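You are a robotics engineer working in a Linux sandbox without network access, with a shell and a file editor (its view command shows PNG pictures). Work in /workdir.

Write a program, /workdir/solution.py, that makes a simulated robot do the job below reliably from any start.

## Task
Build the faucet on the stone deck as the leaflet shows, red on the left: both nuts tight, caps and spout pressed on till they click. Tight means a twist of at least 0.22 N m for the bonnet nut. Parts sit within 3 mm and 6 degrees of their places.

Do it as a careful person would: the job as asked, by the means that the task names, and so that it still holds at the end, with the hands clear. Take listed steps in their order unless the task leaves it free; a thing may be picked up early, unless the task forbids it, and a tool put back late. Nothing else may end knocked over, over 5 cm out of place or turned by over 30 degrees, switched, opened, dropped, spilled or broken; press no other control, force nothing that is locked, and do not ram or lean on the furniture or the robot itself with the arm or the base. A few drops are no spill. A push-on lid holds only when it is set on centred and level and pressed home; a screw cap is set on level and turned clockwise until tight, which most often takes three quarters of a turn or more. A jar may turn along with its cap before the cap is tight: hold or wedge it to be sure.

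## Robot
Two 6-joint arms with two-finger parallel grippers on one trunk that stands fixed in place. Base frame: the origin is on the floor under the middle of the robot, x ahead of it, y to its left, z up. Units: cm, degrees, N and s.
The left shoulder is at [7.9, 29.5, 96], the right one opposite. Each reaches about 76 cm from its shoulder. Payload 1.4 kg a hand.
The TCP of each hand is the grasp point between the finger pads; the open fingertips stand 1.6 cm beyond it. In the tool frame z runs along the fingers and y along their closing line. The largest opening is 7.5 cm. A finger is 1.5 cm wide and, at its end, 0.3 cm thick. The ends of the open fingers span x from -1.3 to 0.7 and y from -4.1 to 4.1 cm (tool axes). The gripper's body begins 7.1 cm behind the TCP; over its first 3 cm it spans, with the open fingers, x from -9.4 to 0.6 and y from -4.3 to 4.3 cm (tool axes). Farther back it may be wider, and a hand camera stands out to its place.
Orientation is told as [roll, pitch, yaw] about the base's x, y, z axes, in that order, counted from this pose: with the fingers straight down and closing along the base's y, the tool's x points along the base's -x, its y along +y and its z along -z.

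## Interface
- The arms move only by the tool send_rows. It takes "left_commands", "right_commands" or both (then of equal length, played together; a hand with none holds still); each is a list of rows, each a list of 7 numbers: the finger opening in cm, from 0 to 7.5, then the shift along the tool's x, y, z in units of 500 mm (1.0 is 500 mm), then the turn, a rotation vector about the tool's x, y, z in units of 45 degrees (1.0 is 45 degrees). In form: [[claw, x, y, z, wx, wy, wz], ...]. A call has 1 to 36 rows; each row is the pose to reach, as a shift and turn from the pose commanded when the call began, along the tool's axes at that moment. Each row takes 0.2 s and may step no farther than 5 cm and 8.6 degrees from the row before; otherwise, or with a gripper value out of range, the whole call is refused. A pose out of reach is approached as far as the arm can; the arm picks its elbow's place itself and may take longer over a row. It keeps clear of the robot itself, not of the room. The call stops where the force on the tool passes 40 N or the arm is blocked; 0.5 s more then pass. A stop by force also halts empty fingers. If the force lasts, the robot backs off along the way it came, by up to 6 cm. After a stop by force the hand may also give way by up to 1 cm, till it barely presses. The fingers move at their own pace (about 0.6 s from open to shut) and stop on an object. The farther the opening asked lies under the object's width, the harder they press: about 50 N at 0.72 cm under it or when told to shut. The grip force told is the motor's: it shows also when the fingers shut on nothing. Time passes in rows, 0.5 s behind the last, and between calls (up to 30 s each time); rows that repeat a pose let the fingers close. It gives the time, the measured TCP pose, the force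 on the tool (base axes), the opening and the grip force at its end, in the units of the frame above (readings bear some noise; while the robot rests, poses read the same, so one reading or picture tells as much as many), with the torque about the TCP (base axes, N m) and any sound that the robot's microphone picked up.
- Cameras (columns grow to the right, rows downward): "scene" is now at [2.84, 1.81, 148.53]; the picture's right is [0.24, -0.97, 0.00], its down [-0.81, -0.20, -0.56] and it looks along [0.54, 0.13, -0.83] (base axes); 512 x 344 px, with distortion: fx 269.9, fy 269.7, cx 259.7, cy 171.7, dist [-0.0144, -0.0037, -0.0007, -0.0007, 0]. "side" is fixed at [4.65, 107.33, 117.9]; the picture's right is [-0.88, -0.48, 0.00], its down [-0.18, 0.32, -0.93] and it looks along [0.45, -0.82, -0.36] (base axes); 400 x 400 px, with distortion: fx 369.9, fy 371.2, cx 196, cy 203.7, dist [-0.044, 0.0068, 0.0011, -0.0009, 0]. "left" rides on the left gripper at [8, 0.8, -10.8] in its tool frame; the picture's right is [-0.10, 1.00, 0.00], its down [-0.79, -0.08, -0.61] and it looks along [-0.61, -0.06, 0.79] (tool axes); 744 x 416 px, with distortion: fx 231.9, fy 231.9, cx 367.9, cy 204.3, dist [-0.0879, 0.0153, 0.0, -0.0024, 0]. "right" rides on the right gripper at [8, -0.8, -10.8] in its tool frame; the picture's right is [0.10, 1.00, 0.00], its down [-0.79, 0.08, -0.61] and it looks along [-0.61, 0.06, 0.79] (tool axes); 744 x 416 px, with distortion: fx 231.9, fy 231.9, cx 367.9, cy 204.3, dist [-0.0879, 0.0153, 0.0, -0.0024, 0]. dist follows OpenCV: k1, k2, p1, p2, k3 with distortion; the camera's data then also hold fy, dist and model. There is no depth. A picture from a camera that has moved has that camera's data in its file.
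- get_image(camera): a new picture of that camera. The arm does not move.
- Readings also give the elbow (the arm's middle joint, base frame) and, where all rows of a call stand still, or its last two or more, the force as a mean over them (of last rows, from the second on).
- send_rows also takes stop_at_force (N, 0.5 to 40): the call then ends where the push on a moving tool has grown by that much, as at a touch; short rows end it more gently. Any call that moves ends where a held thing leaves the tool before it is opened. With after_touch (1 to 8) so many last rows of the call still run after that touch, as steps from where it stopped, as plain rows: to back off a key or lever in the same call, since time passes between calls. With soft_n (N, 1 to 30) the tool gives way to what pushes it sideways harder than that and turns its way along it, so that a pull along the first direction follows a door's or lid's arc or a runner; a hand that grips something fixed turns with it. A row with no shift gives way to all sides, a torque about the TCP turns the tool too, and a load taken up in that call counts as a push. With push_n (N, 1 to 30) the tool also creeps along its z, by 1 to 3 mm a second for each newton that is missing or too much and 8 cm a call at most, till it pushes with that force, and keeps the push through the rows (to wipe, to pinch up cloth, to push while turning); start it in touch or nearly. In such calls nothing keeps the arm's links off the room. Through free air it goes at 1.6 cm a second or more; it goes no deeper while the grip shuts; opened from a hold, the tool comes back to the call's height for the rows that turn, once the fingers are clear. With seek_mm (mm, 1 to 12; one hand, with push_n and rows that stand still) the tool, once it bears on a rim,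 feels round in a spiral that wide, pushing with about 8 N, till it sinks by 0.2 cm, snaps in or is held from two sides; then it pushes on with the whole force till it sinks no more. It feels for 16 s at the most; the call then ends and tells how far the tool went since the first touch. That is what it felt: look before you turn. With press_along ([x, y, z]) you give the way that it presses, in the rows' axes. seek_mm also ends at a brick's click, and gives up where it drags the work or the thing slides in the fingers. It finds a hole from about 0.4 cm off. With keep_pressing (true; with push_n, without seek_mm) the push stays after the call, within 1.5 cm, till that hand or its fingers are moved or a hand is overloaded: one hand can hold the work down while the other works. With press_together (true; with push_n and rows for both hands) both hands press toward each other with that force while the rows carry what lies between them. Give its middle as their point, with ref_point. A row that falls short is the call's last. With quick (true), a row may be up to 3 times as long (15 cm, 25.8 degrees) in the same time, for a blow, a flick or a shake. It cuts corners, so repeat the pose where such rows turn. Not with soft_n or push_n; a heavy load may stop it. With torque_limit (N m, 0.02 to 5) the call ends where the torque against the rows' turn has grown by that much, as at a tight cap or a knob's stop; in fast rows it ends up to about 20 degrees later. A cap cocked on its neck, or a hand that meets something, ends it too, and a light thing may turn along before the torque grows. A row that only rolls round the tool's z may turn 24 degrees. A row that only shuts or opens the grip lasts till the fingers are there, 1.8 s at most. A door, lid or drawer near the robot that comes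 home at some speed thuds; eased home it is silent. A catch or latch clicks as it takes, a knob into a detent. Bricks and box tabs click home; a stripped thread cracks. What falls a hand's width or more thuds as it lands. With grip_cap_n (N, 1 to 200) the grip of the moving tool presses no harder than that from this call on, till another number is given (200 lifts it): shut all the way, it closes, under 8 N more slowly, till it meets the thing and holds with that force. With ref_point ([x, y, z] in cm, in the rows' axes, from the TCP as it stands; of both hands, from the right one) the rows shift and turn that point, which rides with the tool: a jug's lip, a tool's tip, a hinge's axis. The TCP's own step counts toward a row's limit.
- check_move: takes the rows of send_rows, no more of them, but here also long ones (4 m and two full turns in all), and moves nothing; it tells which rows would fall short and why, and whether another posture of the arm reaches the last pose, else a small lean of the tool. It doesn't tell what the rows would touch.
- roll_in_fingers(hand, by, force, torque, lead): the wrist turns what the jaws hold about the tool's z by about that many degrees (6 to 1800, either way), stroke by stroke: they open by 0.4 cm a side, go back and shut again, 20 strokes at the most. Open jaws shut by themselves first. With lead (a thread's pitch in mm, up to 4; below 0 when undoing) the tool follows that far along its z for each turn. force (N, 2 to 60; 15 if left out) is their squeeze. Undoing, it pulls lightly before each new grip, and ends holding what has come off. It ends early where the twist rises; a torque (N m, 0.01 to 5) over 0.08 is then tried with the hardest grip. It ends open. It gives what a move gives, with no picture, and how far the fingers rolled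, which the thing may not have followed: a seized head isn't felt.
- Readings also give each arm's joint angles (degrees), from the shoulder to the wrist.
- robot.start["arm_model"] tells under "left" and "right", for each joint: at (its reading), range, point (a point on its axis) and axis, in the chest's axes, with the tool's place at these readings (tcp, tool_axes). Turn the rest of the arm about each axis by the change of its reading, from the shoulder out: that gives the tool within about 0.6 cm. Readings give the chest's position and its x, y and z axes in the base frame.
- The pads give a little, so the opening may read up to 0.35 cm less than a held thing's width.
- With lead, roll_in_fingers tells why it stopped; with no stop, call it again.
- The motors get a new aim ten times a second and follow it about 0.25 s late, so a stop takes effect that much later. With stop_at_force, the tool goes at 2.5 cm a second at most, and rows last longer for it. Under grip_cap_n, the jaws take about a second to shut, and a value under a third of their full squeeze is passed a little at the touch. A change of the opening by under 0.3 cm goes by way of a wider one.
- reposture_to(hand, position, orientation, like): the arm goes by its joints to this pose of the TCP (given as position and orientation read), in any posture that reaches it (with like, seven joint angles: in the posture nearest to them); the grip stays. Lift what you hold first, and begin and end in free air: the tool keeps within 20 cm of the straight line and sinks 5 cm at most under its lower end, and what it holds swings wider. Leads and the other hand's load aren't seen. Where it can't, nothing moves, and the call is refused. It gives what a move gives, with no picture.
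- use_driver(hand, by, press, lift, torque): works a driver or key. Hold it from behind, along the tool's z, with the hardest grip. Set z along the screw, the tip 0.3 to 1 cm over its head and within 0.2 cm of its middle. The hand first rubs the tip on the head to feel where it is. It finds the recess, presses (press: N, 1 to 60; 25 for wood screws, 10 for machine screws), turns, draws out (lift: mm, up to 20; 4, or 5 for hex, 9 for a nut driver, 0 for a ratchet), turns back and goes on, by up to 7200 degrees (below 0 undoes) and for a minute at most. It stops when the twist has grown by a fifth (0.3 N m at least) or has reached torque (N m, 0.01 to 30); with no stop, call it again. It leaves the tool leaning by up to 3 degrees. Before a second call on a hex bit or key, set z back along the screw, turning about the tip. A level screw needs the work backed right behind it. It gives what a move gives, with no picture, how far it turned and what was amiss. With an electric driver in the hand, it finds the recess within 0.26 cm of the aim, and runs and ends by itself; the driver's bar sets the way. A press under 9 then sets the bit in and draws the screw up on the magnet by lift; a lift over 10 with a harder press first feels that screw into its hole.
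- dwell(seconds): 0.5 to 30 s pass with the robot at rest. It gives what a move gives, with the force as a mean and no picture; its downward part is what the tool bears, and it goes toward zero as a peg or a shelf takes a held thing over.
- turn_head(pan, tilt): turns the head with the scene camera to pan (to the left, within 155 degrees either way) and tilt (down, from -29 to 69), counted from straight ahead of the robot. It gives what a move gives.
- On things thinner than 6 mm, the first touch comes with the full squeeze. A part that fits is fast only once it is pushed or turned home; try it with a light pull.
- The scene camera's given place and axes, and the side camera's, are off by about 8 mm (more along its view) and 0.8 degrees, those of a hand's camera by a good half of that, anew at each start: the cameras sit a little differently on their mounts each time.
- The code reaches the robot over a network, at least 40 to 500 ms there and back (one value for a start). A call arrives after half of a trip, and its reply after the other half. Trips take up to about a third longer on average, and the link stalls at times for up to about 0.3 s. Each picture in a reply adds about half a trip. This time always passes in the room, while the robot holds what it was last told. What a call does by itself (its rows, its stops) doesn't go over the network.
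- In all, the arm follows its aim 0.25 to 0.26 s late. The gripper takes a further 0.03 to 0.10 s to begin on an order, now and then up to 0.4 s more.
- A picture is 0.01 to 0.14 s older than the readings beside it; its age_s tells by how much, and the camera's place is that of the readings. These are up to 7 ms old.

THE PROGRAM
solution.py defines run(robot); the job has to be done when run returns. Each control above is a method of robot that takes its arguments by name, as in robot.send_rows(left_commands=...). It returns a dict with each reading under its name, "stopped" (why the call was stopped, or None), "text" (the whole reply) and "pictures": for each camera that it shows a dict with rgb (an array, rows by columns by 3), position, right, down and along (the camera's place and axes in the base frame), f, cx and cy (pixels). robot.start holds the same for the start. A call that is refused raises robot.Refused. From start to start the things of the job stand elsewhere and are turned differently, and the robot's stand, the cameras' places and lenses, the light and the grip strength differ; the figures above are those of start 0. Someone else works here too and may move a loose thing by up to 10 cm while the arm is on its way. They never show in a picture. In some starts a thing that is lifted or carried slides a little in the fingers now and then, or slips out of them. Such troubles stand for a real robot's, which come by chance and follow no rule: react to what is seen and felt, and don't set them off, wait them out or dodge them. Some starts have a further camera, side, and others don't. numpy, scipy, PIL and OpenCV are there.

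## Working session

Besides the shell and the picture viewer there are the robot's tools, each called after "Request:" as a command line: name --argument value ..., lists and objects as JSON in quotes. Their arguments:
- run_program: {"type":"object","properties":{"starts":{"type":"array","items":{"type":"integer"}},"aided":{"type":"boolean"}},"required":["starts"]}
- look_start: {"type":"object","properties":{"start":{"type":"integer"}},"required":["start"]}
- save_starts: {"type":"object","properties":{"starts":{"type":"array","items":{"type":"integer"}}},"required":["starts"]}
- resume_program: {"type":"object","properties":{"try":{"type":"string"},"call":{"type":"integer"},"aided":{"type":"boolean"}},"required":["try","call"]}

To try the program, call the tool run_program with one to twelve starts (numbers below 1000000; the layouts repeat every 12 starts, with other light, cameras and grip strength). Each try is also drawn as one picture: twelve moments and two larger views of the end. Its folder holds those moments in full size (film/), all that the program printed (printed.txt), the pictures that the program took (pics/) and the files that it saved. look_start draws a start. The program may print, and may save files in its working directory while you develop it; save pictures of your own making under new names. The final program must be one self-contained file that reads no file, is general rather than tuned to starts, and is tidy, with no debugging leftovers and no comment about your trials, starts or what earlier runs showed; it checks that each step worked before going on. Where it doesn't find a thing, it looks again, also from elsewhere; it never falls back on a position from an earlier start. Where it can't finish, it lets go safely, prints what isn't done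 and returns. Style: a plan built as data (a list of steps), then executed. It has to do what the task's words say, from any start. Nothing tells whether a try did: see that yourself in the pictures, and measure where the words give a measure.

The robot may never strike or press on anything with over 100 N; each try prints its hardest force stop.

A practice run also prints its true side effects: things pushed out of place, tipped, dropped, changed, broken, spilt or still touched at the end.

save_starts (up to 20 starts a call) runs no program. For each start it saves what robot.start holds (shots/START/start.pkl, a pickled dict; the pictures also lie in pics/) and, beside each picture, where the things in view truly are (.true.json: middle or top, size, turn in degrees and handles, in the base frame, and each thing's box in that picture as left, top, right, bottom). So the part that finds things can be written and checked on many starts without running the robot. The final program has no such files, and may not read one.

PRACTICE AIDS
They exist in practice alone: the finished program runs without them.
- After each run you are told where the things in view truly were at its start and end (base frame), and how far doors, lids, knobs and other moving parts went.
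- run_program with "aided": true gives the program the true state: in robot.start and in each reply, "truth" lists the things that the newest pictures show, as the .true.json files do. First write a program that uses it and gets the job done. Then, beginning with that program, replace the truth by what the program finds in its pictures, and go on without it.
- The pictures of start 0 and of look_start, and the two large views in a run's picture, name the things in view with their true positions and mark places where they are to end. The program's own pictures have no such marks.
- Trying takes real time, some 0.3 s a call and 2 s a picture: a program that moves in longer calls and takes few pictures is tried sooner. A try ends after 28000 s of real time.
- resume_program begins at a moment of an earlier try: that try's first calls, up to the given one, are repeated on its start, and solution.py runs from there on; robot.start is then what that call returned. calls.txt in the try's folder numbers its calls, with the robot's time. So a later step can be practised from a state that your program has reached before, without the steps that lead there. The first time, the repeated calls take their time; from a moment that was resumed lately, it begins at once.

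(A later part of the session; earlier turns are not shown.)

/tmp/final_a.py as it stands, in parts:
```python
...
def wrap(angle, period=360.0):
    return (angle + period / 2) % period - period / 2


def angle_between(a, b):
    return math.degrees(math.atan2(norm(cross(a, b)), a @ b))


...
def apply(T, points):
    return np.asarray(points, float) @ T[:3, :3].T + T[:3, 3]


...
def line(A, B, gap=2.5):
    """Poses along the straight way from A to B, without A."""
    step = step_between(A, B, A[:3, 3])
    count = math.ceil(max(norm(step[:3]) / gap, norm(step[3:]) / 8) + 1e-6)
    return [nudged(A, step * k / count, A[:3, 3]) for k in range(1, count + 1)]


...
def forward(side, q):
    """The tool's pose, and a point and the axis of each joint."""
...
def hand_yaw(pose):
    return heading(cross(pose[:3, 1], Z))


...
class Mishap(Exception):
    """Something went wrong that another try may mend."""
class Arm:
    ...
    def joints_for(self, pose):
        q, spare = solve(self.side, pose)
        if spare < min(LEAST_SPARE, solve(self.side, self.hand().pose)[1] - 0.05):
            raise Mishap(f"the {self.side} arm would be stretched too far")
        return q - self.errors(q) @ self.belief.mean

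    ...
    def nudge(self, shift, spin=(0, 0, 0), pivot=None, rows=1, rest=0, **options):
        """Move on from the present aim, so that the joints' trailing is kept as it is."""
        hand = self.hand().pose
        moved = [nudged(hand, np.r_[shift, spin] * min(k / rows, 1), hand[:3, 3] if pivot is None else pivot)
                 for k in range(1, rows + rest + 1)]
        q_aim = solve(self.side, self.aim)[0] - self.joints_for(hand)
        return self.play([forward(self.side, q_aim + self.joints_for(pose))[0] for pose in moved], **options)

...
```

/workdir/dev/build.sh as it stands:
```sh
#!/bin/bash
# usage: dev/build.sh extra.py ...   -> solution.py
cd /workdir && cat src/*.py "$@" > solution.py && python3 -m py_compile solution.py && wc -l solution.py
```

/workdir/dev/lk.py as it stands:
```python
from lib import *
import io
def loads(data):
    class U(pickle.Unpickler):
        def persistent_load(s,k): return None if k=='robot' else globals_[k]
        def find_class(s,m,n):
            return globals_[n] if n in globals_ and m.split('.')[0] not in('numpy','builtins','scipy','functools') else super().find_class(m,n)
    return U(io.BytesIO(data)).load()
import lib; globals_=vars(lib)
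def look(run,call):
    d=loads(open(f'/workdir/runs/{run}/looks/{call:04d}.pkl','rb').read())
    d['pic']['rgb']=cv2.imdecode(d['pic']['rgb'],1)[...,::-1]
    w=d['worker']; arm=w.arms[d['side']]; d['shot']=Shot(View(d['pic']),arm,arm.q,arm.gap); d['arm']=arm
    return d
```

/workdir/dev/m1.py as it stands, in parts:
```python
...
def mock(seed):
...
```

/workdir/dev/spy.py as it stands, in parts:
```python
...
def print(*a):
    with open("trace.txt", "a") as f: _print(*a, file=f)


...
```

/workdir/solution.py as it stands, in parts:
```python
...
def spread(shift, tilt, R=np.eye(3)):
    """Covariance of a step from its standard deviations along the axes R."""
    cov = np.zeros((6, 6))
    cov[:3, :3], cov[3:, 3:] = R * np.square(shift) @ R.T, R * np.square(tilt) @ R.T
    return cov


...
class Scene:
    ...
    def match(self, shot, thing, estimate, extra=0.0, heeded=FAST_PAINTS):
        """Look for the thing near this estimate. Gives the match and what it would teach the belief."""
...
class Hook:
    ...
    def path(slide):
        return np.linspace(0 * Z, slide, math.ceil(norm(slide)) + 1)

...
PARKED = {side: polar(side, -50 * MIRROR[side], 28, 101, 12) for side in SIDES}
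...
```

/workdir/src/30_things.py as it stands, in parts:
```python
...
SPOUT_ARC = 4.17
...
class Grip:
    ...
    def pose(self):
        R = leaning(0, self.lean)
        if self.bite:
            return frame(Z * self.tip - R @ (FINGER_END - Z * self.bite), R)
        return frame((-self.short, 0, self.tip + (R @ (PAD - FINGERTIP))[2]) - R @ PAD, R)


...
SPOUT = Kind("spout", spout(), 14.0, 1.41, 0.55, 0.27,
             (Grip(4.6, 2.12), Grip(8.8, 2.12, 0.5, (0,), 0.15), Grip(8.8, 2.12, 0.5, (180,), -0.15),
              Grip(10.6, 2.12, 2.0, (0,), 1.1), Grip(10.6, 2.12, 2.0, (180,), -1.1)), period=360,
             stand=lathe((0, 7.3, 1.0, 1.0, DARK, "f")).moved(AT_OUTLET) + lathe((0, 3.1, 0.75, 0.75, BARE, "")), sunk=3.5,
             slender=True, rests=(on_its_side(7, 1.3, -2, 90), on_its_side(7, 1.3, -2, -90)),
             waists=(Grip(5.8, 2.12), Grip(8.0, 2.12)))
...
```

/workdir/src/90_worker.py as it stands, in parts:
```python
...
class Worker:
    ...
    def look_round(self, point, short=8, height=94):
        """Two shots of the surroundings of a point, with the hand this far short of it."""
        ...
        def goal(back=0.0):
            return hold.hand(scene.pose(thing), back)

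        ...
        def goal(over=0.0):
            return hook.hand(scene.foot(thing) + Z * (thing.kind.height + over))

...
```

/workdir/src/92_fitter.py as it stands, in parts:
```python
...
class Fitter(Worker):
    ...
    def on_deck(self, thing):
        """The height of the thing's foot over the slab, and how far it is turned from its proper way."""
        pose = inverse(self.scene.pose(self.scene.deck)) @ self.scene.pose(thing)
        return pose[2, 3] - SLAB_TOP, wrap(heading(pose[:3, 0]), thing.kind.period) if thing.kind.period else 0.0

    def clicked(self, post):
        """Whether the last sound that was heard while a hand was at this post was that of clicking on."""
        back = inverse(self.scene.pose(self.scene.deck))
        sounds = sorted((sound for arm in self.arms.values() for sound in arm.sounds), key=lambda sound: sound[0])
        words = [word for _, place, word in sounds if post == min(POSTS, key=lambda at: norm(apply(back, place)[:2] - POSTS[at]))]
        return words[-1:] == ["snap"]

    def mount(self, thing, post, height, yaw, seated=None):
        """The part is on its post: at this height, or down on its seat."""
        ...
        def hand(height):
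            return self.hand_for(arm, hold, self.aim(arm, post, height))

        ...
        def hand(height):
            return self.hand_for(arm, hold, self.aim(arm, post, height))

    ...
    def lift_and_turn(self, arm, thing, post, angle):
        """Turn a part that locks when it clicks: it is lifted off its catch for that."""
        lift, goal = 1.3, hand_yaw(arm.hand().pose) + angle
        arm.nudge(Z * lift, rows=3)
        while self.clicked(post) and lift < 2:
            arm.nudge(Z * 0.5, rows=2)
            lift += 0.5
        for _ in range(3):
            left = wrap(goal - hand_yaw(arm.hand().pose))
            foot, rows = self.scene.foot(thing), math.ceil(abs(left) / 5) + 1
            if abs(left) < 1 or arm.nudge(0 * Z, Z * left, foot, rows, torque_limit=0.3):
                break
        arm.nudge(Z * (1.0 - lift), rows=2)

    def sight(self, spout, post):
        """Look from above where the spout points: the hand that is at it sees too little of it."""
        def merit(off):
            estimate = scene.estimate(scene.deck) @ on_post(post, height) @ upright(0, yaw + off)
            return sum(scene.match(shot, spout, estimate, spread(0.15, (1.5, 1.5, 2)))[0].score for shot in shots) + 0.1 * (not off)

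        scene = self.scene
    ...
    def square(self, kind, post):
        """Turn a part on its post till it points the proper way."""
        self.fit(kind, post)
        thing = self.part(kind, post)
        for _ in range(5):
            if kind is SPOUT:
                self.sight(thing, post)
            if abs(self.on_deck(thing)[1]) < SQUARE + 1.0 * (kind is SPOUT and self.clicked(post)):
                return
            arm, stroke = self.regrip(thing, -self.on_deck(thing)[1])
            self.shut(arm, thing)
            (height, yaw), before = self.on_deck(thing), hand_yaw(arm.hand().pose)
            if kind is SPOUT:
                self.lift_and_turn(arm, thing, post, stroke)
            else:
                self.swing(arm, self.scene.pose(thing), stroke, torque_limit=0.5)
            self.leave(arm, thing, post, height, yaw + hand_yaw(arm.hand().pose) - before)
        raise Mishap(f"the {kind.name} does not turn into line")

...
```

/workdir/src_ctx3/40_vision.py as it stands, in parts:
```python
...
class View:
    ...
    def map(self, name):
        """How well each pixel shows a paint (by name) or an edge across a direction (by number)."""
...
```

```bash
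cd /workdir; cat > /tmp/ed.py <<'EOF'
def sub(path, old, new):
    s = open(path).read()
    assert s.count(old) == 1, (path, s.count(old), old)
    open(path, "w").write(s.replace(old, new))

sub("src/92_fitter.py", '''        lift, goal = 1.3, hand_yaw(arm.hand().pose) + angle
        arm.nudge(Z * lift, rows=3)
        while self.clicked(post) and lift < 2:
            arm.nudge(Z * 0.5, rows=2)
            lift += 0.5
        for _ in range(3):
            left = wrap(goal - hand_yaw(arm.hand().pose))
            foot, rows = self.scene.foot(thing), math.ceil(abs(left) / 5) + 1
            if abs(left) < 1 or arm.nudge(0 * Z, Z * left, foot, rows, torque_limit=0.3):
                break
        arm.nudge(Z * (1.0 - lift), rows=2)
''', '''        goal, pulled = hand_yaw(arm.hand().pose) + angle, 0.0
        arm.nudge(Z * 1.3, rows=3)
        while self.clicked(post) and pulled < 1.5:
            arm.nudge(Z * 0.5, rows=2)
            pulled += 0.5
        if pulled:
            arm.nudge(Z * -pulled, rows=3)
        for _ in range(3):
            left = wrap(goal - hand_yaw(arm.hand().pose))
            if abs(left) < 1 or self.clicked(post):
                break
            if arm.nudge(0 * Z, Z * left, self.scene.foot(thing), math.ceil(abs(left) / 5) + 1, torque_limit=0.3):
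                return
        arm.nudge(Z * (-1.3 if self.clicked(post) else -0.3), rows=2)
''')
sub("src/92_fitter.py", '''SQUARE + 1.0 * (kind is SPOUT and self.clicked(post))''', '''SQUARE + 2 * (kind is SPOUT and self.clicked(post))''')
EOF
python3 /tmp/ed.py; cat dev/spy.py | head -150; ls dev/x*.py; cat dev/m1.py | head -80
```

```text
import pickle, time, os, io, traceback
np.set_printoptions(precision=2, suppress=True, linewidth=250)
TRUE_NAME = {'deck': 'faucet deck', 'tall base': 'tall handle base', 'gasket': 'spout gasket', 'low base': 'low spout base', 'spout': 'gooseneck spout'}
RESUME = None
ONLY = None
_print = print
def print(*a):
    with open("trace.txt", "a") as f: _print(*a, file=f)


class Spy:
    def __init__(self, robot):
        self._r, self.start, self.Refused, self.calls, self.truth, self.time, self.log, self.looks = robot, robot.start, robot.Refused, 0, None, 0, [], []
    def __getattr__(self, name):
        if name.startswith("__"): raise AttributeError(name)
        f = getattr(self._r, name)
        def call(**kw):
            self.calls += 1
            try: r = f(**kw)
            except self.Refused as e: print(f"    [{self.calls}] REFUSED {name}: {e}"[:200]); raise
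            self.time = r.get("time", self.time)
            if name == "get_image": self.truth, self.pic = r.get("truth"), r["pictures"][kw["camera"]]
            else:
                self.last = r
                ex = [l for l in r["text"].split("\n") if l and not l.startswith(("left", "right", "chest", "head", "time", "stops so"))]
                if ex: print(f"    [{self.calls}]", " | ".join(ex)[:260])
            return r
        return call


def true_of(w, thing):
    sc = w.scene; c = apply(sc.pose(thing), (-4.05 if thing.kind is SPOUT else 0, 0, thing.kind.height / 2))
    ts = [t for t in w.robot.truth or [] if t["name"] == TRUE_NAME.get(thing.kind.name, thing.kind.name)]
    return (min(ts, key=lambda t: norm(np.array(t["centre"]) - c)) if ts else None), c


def gauge(w):
    t, c = true_of(w, w.scene.deck)
    if t: w.true_deck = upright((*t["centre"][:2], 74), t["yaw"] + 90)
    return w.true_deck @ inverse(w.scene.pose(w.scene.deck)) if hasattr(w, "true_deck") else np.eye(4)


def tell(w, thing):
    t, c = true_of(w, thing)
    if not t: return "(no truth)"
    G = gauge(w); e = apply(G, c) - t["centre"]; s = f"err {e} tilt {t['tilt']}/{angle_between(w.scene.pose(thing)[:3, 2], Z):.0f}"
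    if thing.kind.period: s += f" yawerr {wrap(heading((G @ w.scene.pose(thing))[:3, 0]) - t['yaw'] - 90, thing.kind.period):.0f}"
    if thing.holder is not None and hasattr(w, "true_deck"):
        s += f" deckpos {apply(inverse(w.true_deck), t['centre'])[:2]} foot {t['foot_top_z'][0] - 74 - SLAB_TOP:.1f}"
        if thing.kind.period: s += f" yaw {wrap(t['yaw'] + 90 - heading(w.true_deck[:3, 0]), thing.kind.period):.0f}"
    return s


def patch(cls, name):
    def deco(f):
        old = getattr(cls, name)
        setattr(cls, name, lambda self, *a, **k: f(old, self, *a, **k))
    return deco

SCORES = []
@patch(Scene, "match")
def _(old, self, shot, thing, *a, **k):
    r = old(self, shot, thing, *a, **k); SCORES.append((thing, r[0].score, r[0].share)); return r


class Keeper(pickle.Pickler):
    def persistent_id(self, obj):
        if isinstance(obj, Spy): return "robot"
        if isinstance(obj, (type, Kind)) and getattr(obj, "__module__", "") == Kind.__module__ or isinstance(obj, Kind):
            for k, v in globals().items():
                if v is obj: return k

def dumps(obj):
    f = io.BytesIO(); Keeper(f).dump(obj); return f.getvalue()

def loads(data, robot=None):
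    u = pickle.Unpickler(io.BytesIO(data)); u.persistent_load = lambda k: robot if k == "robot" else globals()[k]; return u.load()


@patch(Worker, "look")
def _(old, self, arm, *things):
    SCORES.clear(); view = arm.look()
    os.makedirs("looks", exist_ok=True)
    pic = dict(self.robot.pic); pic["rgb"] = cv2.imencode(".png", pic["rgb"][..., ::-1])[1]
    leg, self.leg = self.leg, None
    open(f"looks/{self.robot.calls:04d}.pkl", "wb").write(dumps(dict(pic=pic, worker=self, side=arm.side, things=things, truth=self.robot.truth)))
    self.leg = leg; arm.look = lambda: view; SEEN.clear()
    try: shot = old(self, arm, *things)
    finally: del arm.look
    if things:
        main = things[-1]; sc = lambda t: "/".join(f"{s:.2f}"[1:] for th, s, sh in SCORES if th is t)
        print(f"    look[{self.robot.calls}]", " ".join(f"{''.join(x[0] for x in t.kind.name.split())}:{'FT'[int(SEEN[t])]}{sc(t)}" for t in things if SEEN.get(t) is not None), tell(self, main) if self.scene.known([main]) else "")
    return shot

SEEN = {}
@patch(Scene, "observe")
def _(old, self, shot, thing, *a, **k):
    SEEN[thing] = old(self, shot, thing, *a, **k); return SEEN[thing]

@patch(Fitter, "search")
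def _(old, self, thing, post):
    n = self.robot.calls
    try: old(self, thing, post)
    finally:
        ts = [(t["centre"], t["tilt"]) for t in self.robot.truth or [] if t["name"] == TRUE_NAME.get(thing.kind.name, thing.kind.name)]
        print(f"  searched[{n}] {thing.kind.name}: truth {ts}", (self.scene.foot(thing), "fitted" * thing.fitted, tell(self, thing)) if self.scene.known([thing]) else "NOT FOUND")

@patch(Worker, "drag")
def _(old, self, thing, hook, slide):
    print(f"  drag {thing.kind.name} at {self.scene.foot(thing)} {hook} {slide}"); return old(self, thing, hook, slide)

DROPS = {}
@patch(Worker, "pick_up")
def _(old, self, thing, hold):
    old(self, thing, hold); arm = thing.holder; start = int(os.getcwd().split("start")[-1])
    for drop in DROPS.get(start, []):
        if drop[0] is thing.kind:
            DROPS[start].remove(drop); print("  FORCED DROP", drop[1:])
            hand = arm.hand().pose; spot = min(free_spots(self.scene, thing), key=lambda p: norm(p - hand[:3, 3]) + 50 * (p[2] > 78) * (len(drop) < 4))
            goal = swung(hand, turn(hand[:3, 1] * drop[2]), hand[:3, 3]); goal[:3, 3] = spot + Z * drop[1]
            self.travel(arm, within_reach(arm.side, goal, 2)); arm.grip(7.5); self.checked(arm, arm.grip(0.0))

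def hold_text(h, T):
    H = h.hand(T); return f"{h.side} lean {h.grip.lean} tip {h.grip.tip}{f' bite {h.grip.bite}' * bool(h.grip.bite)} off {wrap(hand_yaw(H) - heading(outward(h.side, T[:3, 3]))):.0f} spare {solve(h.side, H)[1]:.1f}{' head-on' * h.head_on}"

@patch(Worker, "approach")
def _(old, self, thing, hold):
    print(f"  approach {thing.kind.name} at {self.scene.foot(thing)}", hold_text(hold, self.scene.pose(thing))); return old(self, thing, hold)

@patch(Worker, "creep")
def _(old, self, arm, miss, way, backs):
    n = self.robot.calls; old(self, arm, miss, way, backs); print(f"    crept in {self.robot.calls - n}, miss", miss() + way * backs[-1])

@patch(Worker, "shut")
def _(old, self, arm, thing):
    try: old(self, arm, thing)
    finally: print(f"    shut gap {arm.gap} force {self.robot.last[arm.side + '_gripper_force']}")

@patch(Worker, "set_down")
def _(old, self, arm, hold, pose, rest):
    print(f"  set_down at {pose[:3, 3]} tilt {angle_between(pose[:3, 2], Z):.0f}", hold_text(hold, pose)); return old(self, arm, hold, pose, rest)

@patch(Fitter, "insert")
def _(old, self, arm, hold, post):
    print(f"  insert", hold_text(hold, self.on_axis(self.held(arm).kind, post, SEATS[self.held(arm).kind].height))); return old(self, arm, hold, post)

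@patch(Fitter, "slip_on")
def _(old, self, arm, hold, post):
dev/x1.py
dev/x2.py
dev/x3.py
dev/x4.py
dev/x5.py
dev/x6.py
dev/x7.py
dev/x8.py
dev/xrig.py
from p1 import *
class Mock:
    class Refused(Exception): pass
    def __init__(s,n):
        s.start=pickle.load(open(f'/workdir/shots/{n}/start.pkl','rb')); s.r=dict(s.start); s.t=0; s.calls=0; s.pics=0; s.turned=0; s.minspare=9; s.room=(9,)
    def send_rows(s,left_commands=None,right_commands=None,**o):
        side='left' if left_commands else 'right'; rows=left_commands or right_commands; arm=s.w.arms[side]; prev=np.eye(4); s.calls+=1
        assert 1<=len(rows)<=36
        for r in rows:
            T=frame(np.array(r[1:4])*50,turn(np.array(r[4:])*45)); st=step_between(prev,T,prev[:3,3]); prev=T
            assert norm(st[:3])<=5 and norm(st[3:])<=8.6,st
            q,sp=solve(side,arm.aim@T); s.minspare=min(s.minspare,sp)
            assert ((q>JOINT_RANGE[:,0])&(q<JOINT_RANGE[:,1])).all(),q
        P=arm.aim@T; text=''; stopped=None; th=s.w.held(arm)
        if 'push_n' in o and s.w.holds and not (th and s.w.leg.stop):
            if th: P=shifted(P,Z*(SEATS[th.kind].height+th.kind.raised-s.w.on_deck(th)[0]))
            text='heard: snap'*(o['push_n']>7.5 and (not th or bool(SEATS[th.kind].click_forces)) and s.clicky)
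        s.r[side+'_ft_torque']=[0,0,0]
        if 'torque_limit' in o:
            s.turned+=1
            if s.turned%9==0 and o['torque_limit']<0.2: s.r[side+'_ft_torque']=[0,0,0.7]
        s.r[side+'_position']=P[:3,3]; s.r[side+'_orientation']=Rotation.from_matrix(P[:3,:3]@FINGERS_DOWN).as_euler('xyz',degrees=True)
        s.r[side+'_finger_gap']=rows[-1][0] or (s.w.holds[arm].grip.width-0.1 if arm in s.w.holds else 0); s.t+=0.2*len(rows)+0.8
        return dict(s.r,text=text,stopped=stopped,time=s.t)
    def reposture_to(s,**k): s.t+=1; s.calls+=1; return dict(s.r,text='')
def look(self,arm,*things):
    self.robot.pics+=1
Worker.look=look; Worker.study=lambda *a:None; Scene.calibrate=lambda *a:None
def forget(self,thing): self.last_seen[thing]=self.pose(thing); self.kept=self.pose(thing); thing.holder=None; del self.belief.poses[thing]
Scene.forget=forget
def search(self,thing,post): self.scene.belief.assign(thing,self.scene.belief.fixed(self.scene.kept),spread(.1,.1))
Fitter.search=search
LOG=[]
def wrapm(cls,name,f):
    old=getattr(cls,name); setattr(cls,name,lambda self,*a:(LOG.append(f(self,*a)),old(self,*a))[1])
ab=lambda t:''.join(w[0] for w in t.kind.name.split())
wrapm(Worker,'drag',lambda w,t,h,s:f'{ab(t)} drag {h.side[0]}{h.lean}/{h.roll}/{h.past} {s[:2].round()}')
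wrapm(Worker,'set_down',lambda w,a,h,p,r:f'{ab(w.held(a))} relay({w.leg.cost:.0f})')
wrapm(Fitter,'swing',lambda *a:'') if 0 else 0
_pw=plan_watch
def pw(o,wa,side,points):
    r=_pw(o,wa,side,points); e=[points[0]-(p@CAMERA_MOUNT[side])[:3,3] for p in r]; LOG.append('watch '+side[0]+' '+' '.join(f'{norm(v):.0f}@{heading(v):.0f}/{np.degrees(np.arcsin(-v[2]/norm(v))):.0f}' for v in e)); return r
import lib; lib.plan_watch=pw
wrapm(Fitter,'slip_on',lambda w,a,h,p:f'spout {h.grip.tip} {desc(h,w.on_axis(SPOUT,p,2.7))}')
def mock(seed):
    n=seed%12; rb=Mock(n); f=Fitter(rb); rb.w=f; sc,put=true_scene(n); t0=time.process_time(); rng=np.random.default_rng(seed); k=seed>=12
    G=upright(k*rng.normal(0,1,3)*(.6,.6,0),k*rng.normal(0,1.0)); own=lambda:upright(k*rng.normal(0,1,3)*(.15,.15,.07),k*rng.normal(0,1))
    for a,b in zip(sc.things,f.scene.things):
        if sc.known([a]): f.scene.belief.assign(b,f.scene.belief.fixed(G@sc.pose(a)@own()),spread(0.1,0.1))
    for pan,los in ROUNDS:
        for side in SIDES:
            for b,r,l in los[side]: f.travel(f.employ(side),within_reach(side,polar(side,b,r,98,l)))
    for step in PLAN[1:]+[("stand_clear",)]:
        rb.clicky=len(step)>1 and bool(SEATS[step[1]].click_forces)
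        if not carry_out(f,step):
            print("FAILED",step[0]); break
    print(seed,n,f'calls {rb.calls} pics {rb.pics} t {rb.t:.0f} cpu {time.process_time()-t0:.0f} minspare {rb.minspare:.2f}','; '.join(LOG),flush=True); LOG.clear(); return f
if __name__=='__main__':
    for n in map(int,sys.argv[1:]): mock(n)
```

```bash
cd /workdir; cat > /tmp/ed.py <<'EOF'
def sub(path, old, new):
    s = open(path).read()
    assert s.count(old) == 1, (path, s.count(old), old)
    open(path, "w").write(s.replace(old, new))

sub("src/92_fitter.py", '''            arm.nudge(Z * -pulled, rows=3)
        for _ in range(3):
            left = wrap(goal - hand_yaw(arm.hand().pose))
            if abs(left) < 1 or self.clicked(post):
                break
            if arm.nudge(0 * Z, Z * left, self.scene.foot(thing), math.ceil(abs(left) / 5) + 1, torque_limit=0.3):
                return
        arm.nudge(Z * (-1.3 if self.clicked(post) else -0.3), rows=2)
''', '''            arm.nudge(Z * -pulled, rows=3)
        if self.clicked(post):
            raise Mishap(f"the {thing.kind.name} does not come off its catch")
        for _ in range(3):
            left = wrap(goal - hand_yaw(arm.hand().pose))
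            if abs(left) < 1 or self.clicked(post):
                break
            if arm.nudge(0 * Z, Z * left, self.scene.foot(thing), math.ceil(abs(left) / 5) + 1, torque_limit=0.3):
                return
        arm.nudge(Z * -0.3, rows=2)
''')
EOF
python3 /tmp/ed.py; sed -n 150,260p dev/spy.py; cat dev/p1.py | head -40; cat dev/lib.py | head -20; ls /tmp/*.py | head -40
```

```text
def _(old, self, arm, hold, post):
    print(f"  slip_on", hold_text(hold, self.on_axis(self.held(arm).kind, post, SEATS[self.held(arm).kind].height))); return old(self, arm, hold, post)

@patch(Fitter, "beside")
def _(old, self, arm, post):
    n = self.robot.calls; r = old(self, arm, post)
    if self.robot.calls > n: print("    beside?", r, [round(s[1], 2) for s in SCORES], tell(self, self.held(arm)))
    return r

@patch(Arm, "align")
def _(old, self, goal, pivot, rise, *a, **o):
    before = step_between(self.hand().pose, goal, pivot); r = old(self, goal, pivot, rise, *a, **o)
    print(f"    align[{self.robot.calls}] {o.get('push_n', '')} rise {rise:.2f} {before[:2]}{before[3:].round(0)} -> {step_between(self.hand().pose, goal, pivot).round(1)} F {self.force}")
    return r

@patch(Fitter, "swing")
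def _(old, self, arm, pose, angle, **o):
    r = old(self, arm, pose, angle, **o)
    if o: print(f"    swung to {wrap(hand_yaw(arm.hand().pose) - hand_yaw(self.holds[arm].hand(pose))):.0f} of {angle:.0f} F {arm.force} T {arm.torque} gap {arm.gap}")
    return r

@patch(Arm, "press")
def _(old, self, force, rows, *a, **o):
    r = old(self, force, rows, *a, **o); w = self.robot.worker; th = w.held(self)
    print(f"    press[{self.robot.calls}] {force} {o or ''} F {self.force} gap {self.gap}", "foot", apply(inverse(w.scene.pose(w.scene.deck)), w.scene.foot(th)) - Z * SLAB_TOP if th else "")
    return r

@patch(Arm, "play")
def _(old, self, aims, **o):
    lost = self.aim_lost; r = old(self, aims, **o)
    self.robot.log.append(dict(call=self.robot.calls, side=self.side, aim=aims[-1], lost=lost, read=self.read, F=self.force, T=self.torque, gap=self.gap, o=o, n=len(aims), stopped=r, t=self.robot.time))
    return r

@patch(Worker, "survey")
def _(old, self, things):
    try: old(self, things)
    finally:
        sc = self.scene; print("  surveyed, missing:", [t.kind.name for t in sc.things if not sc.known([t])])
        if self.robot.truth and sc.known([sc.deck]):
            G = gauge(self); print("  off:", [(t.kind.name, round(norm(apply(G, c) - tr["centre"]), 1)) for t in sc.known(sc.parts) for tr, c in [true_of(self, t)] if tr and norm(apply(G, c) - tr["centre"]) > 0.7])


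def checkpoint(fitter, index):
    fitter.leg = None; open(f"state_{index}.pkl", "wb").write(dumps((fitter, fitter.robot.calls))); pickle.dump(fitter.robot.log, open("moves.pkl", "wb"))


def run(robot):
    spy = Spy(robot); first = 0; start = int(os.getcwd().split("start")[-1])
    if RESUME:
        fitter, spy.calls = loads(open(f"/workdir/runs/{RESUME[0]}/state_{RESUME[1]}.pkl", "rb").read(), spy); first = RESUME[1]
    else: fitter = Fitter(spy)
    spy.worker = fitter; failed = []
    try:
        for index, step in enumerate(PLAN):
            if index < first or ONLY and not ONLY(start, index, step): continue
            if step[0] != "draw_near": checkpoint(fitter, index); print(f"STEP {index} {describe(step)} call {spy.calls} t {spy.time} cpu {time.process_time():.0f}")
            if step[1:] and step[1:] in [PLAN[i][1:] for i in failed]: continue
            try: ok = carry_out(fitter, step)
            except Exception: print(traceback.format_exc()); ok = False
            if not ok:
                failed.append(index); print("FAILED", index)
                if len(failed) > 2 or index == 0: break
                with contextlib.suppress(Mishap): fitter.recover()
                if not carry_out(fitter, ("stand_clear",)): break
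        carry_out(fitter, ("stand_clear",))
    except Exception: print(traceback.format_exc()); failed.append("crash")
    with contextlib.suppress(Exception): print("CLICKED", [p for p in POSTS if fitter.clicked(p)])
    checkpoint(fitter, "end"); print("END", failed, f"calls {spy.calls} t {spy.time} cpu {time.process_time():.0f}"); _print("END", failed, f"calls {spy.calls} t {spy.time} cpu {time.process_time():.0f}")
from e1 import *
def true_scene(n):
    sc=Scene(); trays,rings=pickle.load(open(f'/workdir/dev/cache_{n}.pkl','rb')); put=lambda t,T:sc.belief.assign(t,sc.belief.fixed(T),spread(0.1,0.1))
    for t,T in list(zip(sc.trays,trays))+list(zip(sc.rings,rings)): put(t,T)
    for name,T in truth_of(n): put([t for t in sc.things if t.kind.name==name and t not in sc.belief.poses][0],T)
    return sc,put
def desc(h,T):
    H=h.hand(T); q,sp=solve(h.side,H); return f"{h.side[0].upper()}{h.grip.lean}/{sp:.1f}/{wrap(hand_yaw(H)-heading(outward(h.side,T[:3,3]))):.0f}"+('z' if h.head_on else '')
import glob, pickle, json, time, sys, os
os.environ['OPENBLAS_NUM_THREADS']='1'
def _load(upto):
    for f in sorted(glob.glob('/workdir/src/*.py')):
        if int(os.path.basename(f)[:2])<=upto: exec(compile(open(f).read(),f,'exec'),globals())
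_load(99)
np.set_printoptions(precision=2,suppress=True,linewidth=200)
def overlay(view,ptsets,zoom=4,pad=10,box=None,flip=True,label=None):
    allp=np.vstack(ptsets) if len(ptsets) else None
    if box is None: box=np.r_[allp.min(0)-pad,allp.max(0)+pad]
    x0,y0,x1,y1=[int(v) for v in box]; w,h=view.size
    x0,y0,x1,y1=max(x0,0),max(y0,0),min(x1,w),min(y1,h)
    im=cv2.resize(np.clip(view.exposed()[y0:y1,x0:x1,::-1],0,255).astype(np.uint8),None,fx=zoom,fy=zoom,interpolation=cv2.INTER_CUBIC)
    for P,col in zip(ptsets,[(0,255,0),(255,0,255),(255,255,0),(0,0,255)]*9):
        for u,v in P: cv2.circle(im,(int(round((u-x0+.5)*zoom-.5)),int(round((v-y0+.5)*zoom-.5))),1 if zoom>=3 else 0,col,-1)
    if flip: im=im[::-1,::-1].copy()
    if label: cv2.putText(im,label,(3,14),0,0.45,(0,0,0),3); cv2.putText(im,label,(3,14),0,0.45,(0,255,255),1)
    return im
def pts(view,shape,T,others=None,gap=3.0): return view.project(Sketch(view,shape.moved(T),others or Shape(),gap).points)
def tile(ims,W=1400):
/tmp/e1.py
/tmp/e2.py
/tmp/e3.py
/tmp/e4.py
/tmp/e5.py
/tmp/ed.py
/tmp/ed1.py
/tmp/ed2.py
/tmp/ed3.py
/tmp/ed4.py
/tmp/ed5.py
/tmp/extra33.py
/tmp/final_a.py
```

```bash
cd /workdir/dev; head -30 f15.py; ls ../runs/033_start60/looks | tail -5
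```

```text
from lk import *
import re
from multiprocessing import Pool
short, height = map(float, sys.argv[1:3])
def job(run):
    tr = open(f'/workdir/runs/{run}/trace.txt').read()
    m = re.search(r"STEP \d+ inspect call (\d+)", tr)
    if not m: return run, ''
    ns = [n for n in sorted(int(os.path.basename(f)[:4]) for f in glob.glob(f'/workdir/runs/{run}/looks/*.pkl')) if n <= int(m.group(1))]
    d = look(run, ns[-1]); w = d['worker']; scene = w.scene; sp = next(t for t in w.scene.parts if t.kind is SPOUT)
    if not sp.fitted: return run, ''
    pose = scene.pose(sp); out = []; point = apply(pose, -X * SPOUT_ARC); v = d['shot'].view
    for side in SIDES:
        radius = np.clip(norm((point - SHOULDER[side])[:2]) - short, 28, 55); start = w.arms[side].hand().pose
        s = side[0] + '*' * (side == d['side']) + f" R {radius:.0f}"
        for aside in (-8, 8):
            L = [within_reach(side, polar(side, heading(outward(side, point)) + aside, radius, height + rise, max(0, 1.5 * (radius - 36)))) for rise in (0, 3, 6, 9)]
            room = clearances(scene.solids(), side, L, hand_balls(side, 7.5))[0].min(1); P = L[np.minimum(room, 3).argmax()]
            v.pose = P @ CAMERA_MOUNT[side]; blind = (fingers(7.5) + PALM).moved(P)
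            eye = apply(inverse(pose), v.eye) - (-4, 0, 10)
            way = plan_way(scene.solids(), side, start, P, hand_balls(side, 7.5)); start = P
            s += f" [z {P[2, 3]:.0f} r {norm(eye):.0f} el {90 - angle_between(eye, Z):.0f} sh {Sketch(v, SPOUT.shape.moved(pose), blind).share:.2f} dk {Sketch(v, DECK.shape.moved(scene.pose(scene.deck)), blind).share:.2f} w{way and len(way)}]"
        out.append(s)
    return run, ' | '.join(out)
runs = sorted(os.path.basename(r) for r in glob.glob('/workdir/runs/0[23]*') if glob.glob(r + '/looks') and os.path.basename(r)[:3] in ('028', '030'))
with Pool(2) as p:
    for run, out in p.map(job, runs):
        if out: print(run[-2:], out)
0125.pkl
0127.pkl
0142.pkl
0145.pkl
0147.pkl
```

```bash
cd /workdir/dev; cat > f16.py <<'EOF'
from lk import *
d = look('033_start60', 142); w = d['worker']; scene = w.scene; sp = next(t for t in scene.parts if t.kind is SPOUT)
arm = w.arms['left']; print(arm.hand().pose, w.out, w.holds)
w.mount(sp, 'shank', 2.9, 0.0)
def glide(goal, pace=2.5, arm=arm):
    [arm.joints_for(p) for p in line(arm.hand().pose, goal)]
    print('  glide to', goal[:3, 3], 'lean', round(angle_between(goal[:3, 2], -Z))); arm.q = arm.joints_for(goal); arm.aim = forward(arm.side, arm.q)[0]
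arm.glide = glide; w.look = lambda *a: None; scene.calibrate = lambda *a: None; w.study = lambda *a: None
t = time.time(); w.look_round(apply(scene.pose(sp), -X * SPOUT_ARC), 0, 104); print(time.time() - t)
EOF
python3 f16.py
```

```text
[[-0.07  0.96  0.25 54.02]
 [ 0.45  0.26 -0.85 33.6 ]
 [-0.89  0.05 -0.45 92.66]
 [ 0.    0.    0.    1.  ]] {'left'} {}
  glide to [ 24.    51.45 101.  ] lean 12
  glide to [ 45.71  23.96 104.  ] lean 14
  glide to [ 45.83  35.14 104.  ] lean 14
2.756873369216919
```

```bash
cd /workdir; dev/build.sh; awk 'length>130{print FILENAME": "FNR": "length}' solution.py; grep -n -i "truth\|aided\|open(\|pickle\|start[0-9]\|TODO\|debug" solution.py; python3 -m pyflakes solution.py 2>/dev/null | head; rm -rf /tmp/src_034; cp -r src /tmp/src_034; cp solution.py /tmp/final_b.py
```

```text
2457 solution.py
solution.py: 2366: 132
```

```bash
cd /workdir; cat > /tmp/ed.py <<'EOF'
def sub(path, old, new):
    s = open(path).read()
    assert s.count(old) == 1, (path, s.count(old), old)
    open(path, "w").write(s.replace(old, new))

sub("src/92_fitter.py", '''            return sum(scene.match(shot, spout, estimate, spread(0.15, (1.5, 1.5, 2)))[0].score for shot in shots) + 0.1 * (not off)
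''', '''            matches = [scene.match(shot, spout, estimate, spread(0.15, (1.5, 1.5, 2)))[0] for shot in shots]
            return sum(match.score for match in matches) + 0.1 * (not off)
''')
EOF
python3 /tmp/ed.py; dev/build.sh; awk 'length>130{print FILENAME": "FNR": "length}' solution.py; rm -rf /tmp/src_034; cp -r src /tmp/src_034; cp solution.py /tmp/final_b.py; cd dev; cat > f17.py <<'EOF'
from lk import *
d = look('033_start69', 267); w = d['worker']; scene = w.scene; sp = next(t for t in scene.parts if t.kind is SPOUT)
d0 = look('033_start69', 265) if os.path.exists('/workdir/runs/033_start69/looks/0265.pkl') else d
w.look_round = lambda *a: [d['shot']]
print(w.on_deck(sp)); w.sight(sp, 'shank'); print(w.on_deck(sp))
EOF
python3 f17.py; cat > m2.py <<'EOF'
from m1 import *
Fitter.sight = lambda self, spout, post: self.look_round(apply(self.scene.pose(spout), -X * SPOUT_ARC), 0, 104)
for n in map(int, sys.argv[1:]): mock(n)
EOF
(python3 m2.py 0 1 2 3 4 5 & python3 m2.py 6 7 8 9 10 11; wait) 2>&1 | cut -c1-260
```

```text
2458 solution.py
(np.float64(2.6434114721808957), -0.00012589019331699092)
(np.float64(2.661128554632194), -1.576738778123456)
0 0 calls 518 pics 129 t 1130 cpu 22 minspare 2.02 spout 10.6 L78/26.5/2; watch r 43@29/5 31@77/6
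6 6 calls 523 pics 129 t 1184 cpu 24 minspare 1.19 spout 8.8 R56/4.1/-41; watch l 31@-25/7 23@-86/19
7 7 calls 528 pics 129 t 1191 cpu 32 minspare 2.10 spout 10.6 R78/5.5/-43; watch l 30@-42/7 23@-80/19
1 1 calls 567 pics 140 t 1247 cpu 44 minspare 1.26 tb drag r61/90/0.4 [-2. -5.]; wrc relay(8); spout 10.6 R78/6.2/-10; watch l 29@-20/7 25@-75/18
8 8 calls 523 pics 129 t 1168 cpu 34 minspare 1.77 spout 10.6 R71/6.4/-45; watch l 31@-36/14 24@-88/27
2 2 calls 525 pics 129 t 1150 cpu 35 minspare 2.03 spout 10.6 R78/4.2/-44; watch l 31@-35/6 24@-71/19
9 9 calls 541 pics 133 t 1261 cpu 25 minspare 1.51 wrc relay(11); spout 10.6 R78/5.2/-27; watch l 35@-18/6 29@-69/15
3 3 calls 519 pics 129 t 1141 cpu 20 minspare 2.08 spout 10.6 L78/28.2/5; watch r 32@38/21 29@80/7
10 10 calls 537 pics 133 t 1161 cpu 21 minspare 2.00 wrc relay(6); spout 10.6 R78/5.6/-41; watch l 29@-36/7 22@-77/20
4 4 calls 527 pics 130 t 1180 cpu 19 minspare 1.90 spout 10.6 R78/3.6/-41; watch l 31@-28/14 23@-78/19
5 5 calls 548 pics 139 t 1203 cpu 21 minspare 2.02 spout 10.6 R78/5.6/-6; watch l 22@-8/20 21@-61/10
11 11 calls 550 pics 134 t 1246 cpu 123 minspare 1.35 tb drag l45/-90/0.4 [-1. 19.]; lb drag l61/-90/0.4 [ -3. -11.]; spout 10.6 R78/2.9/-45; watch l 30@-39/7 24@-77/19
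```

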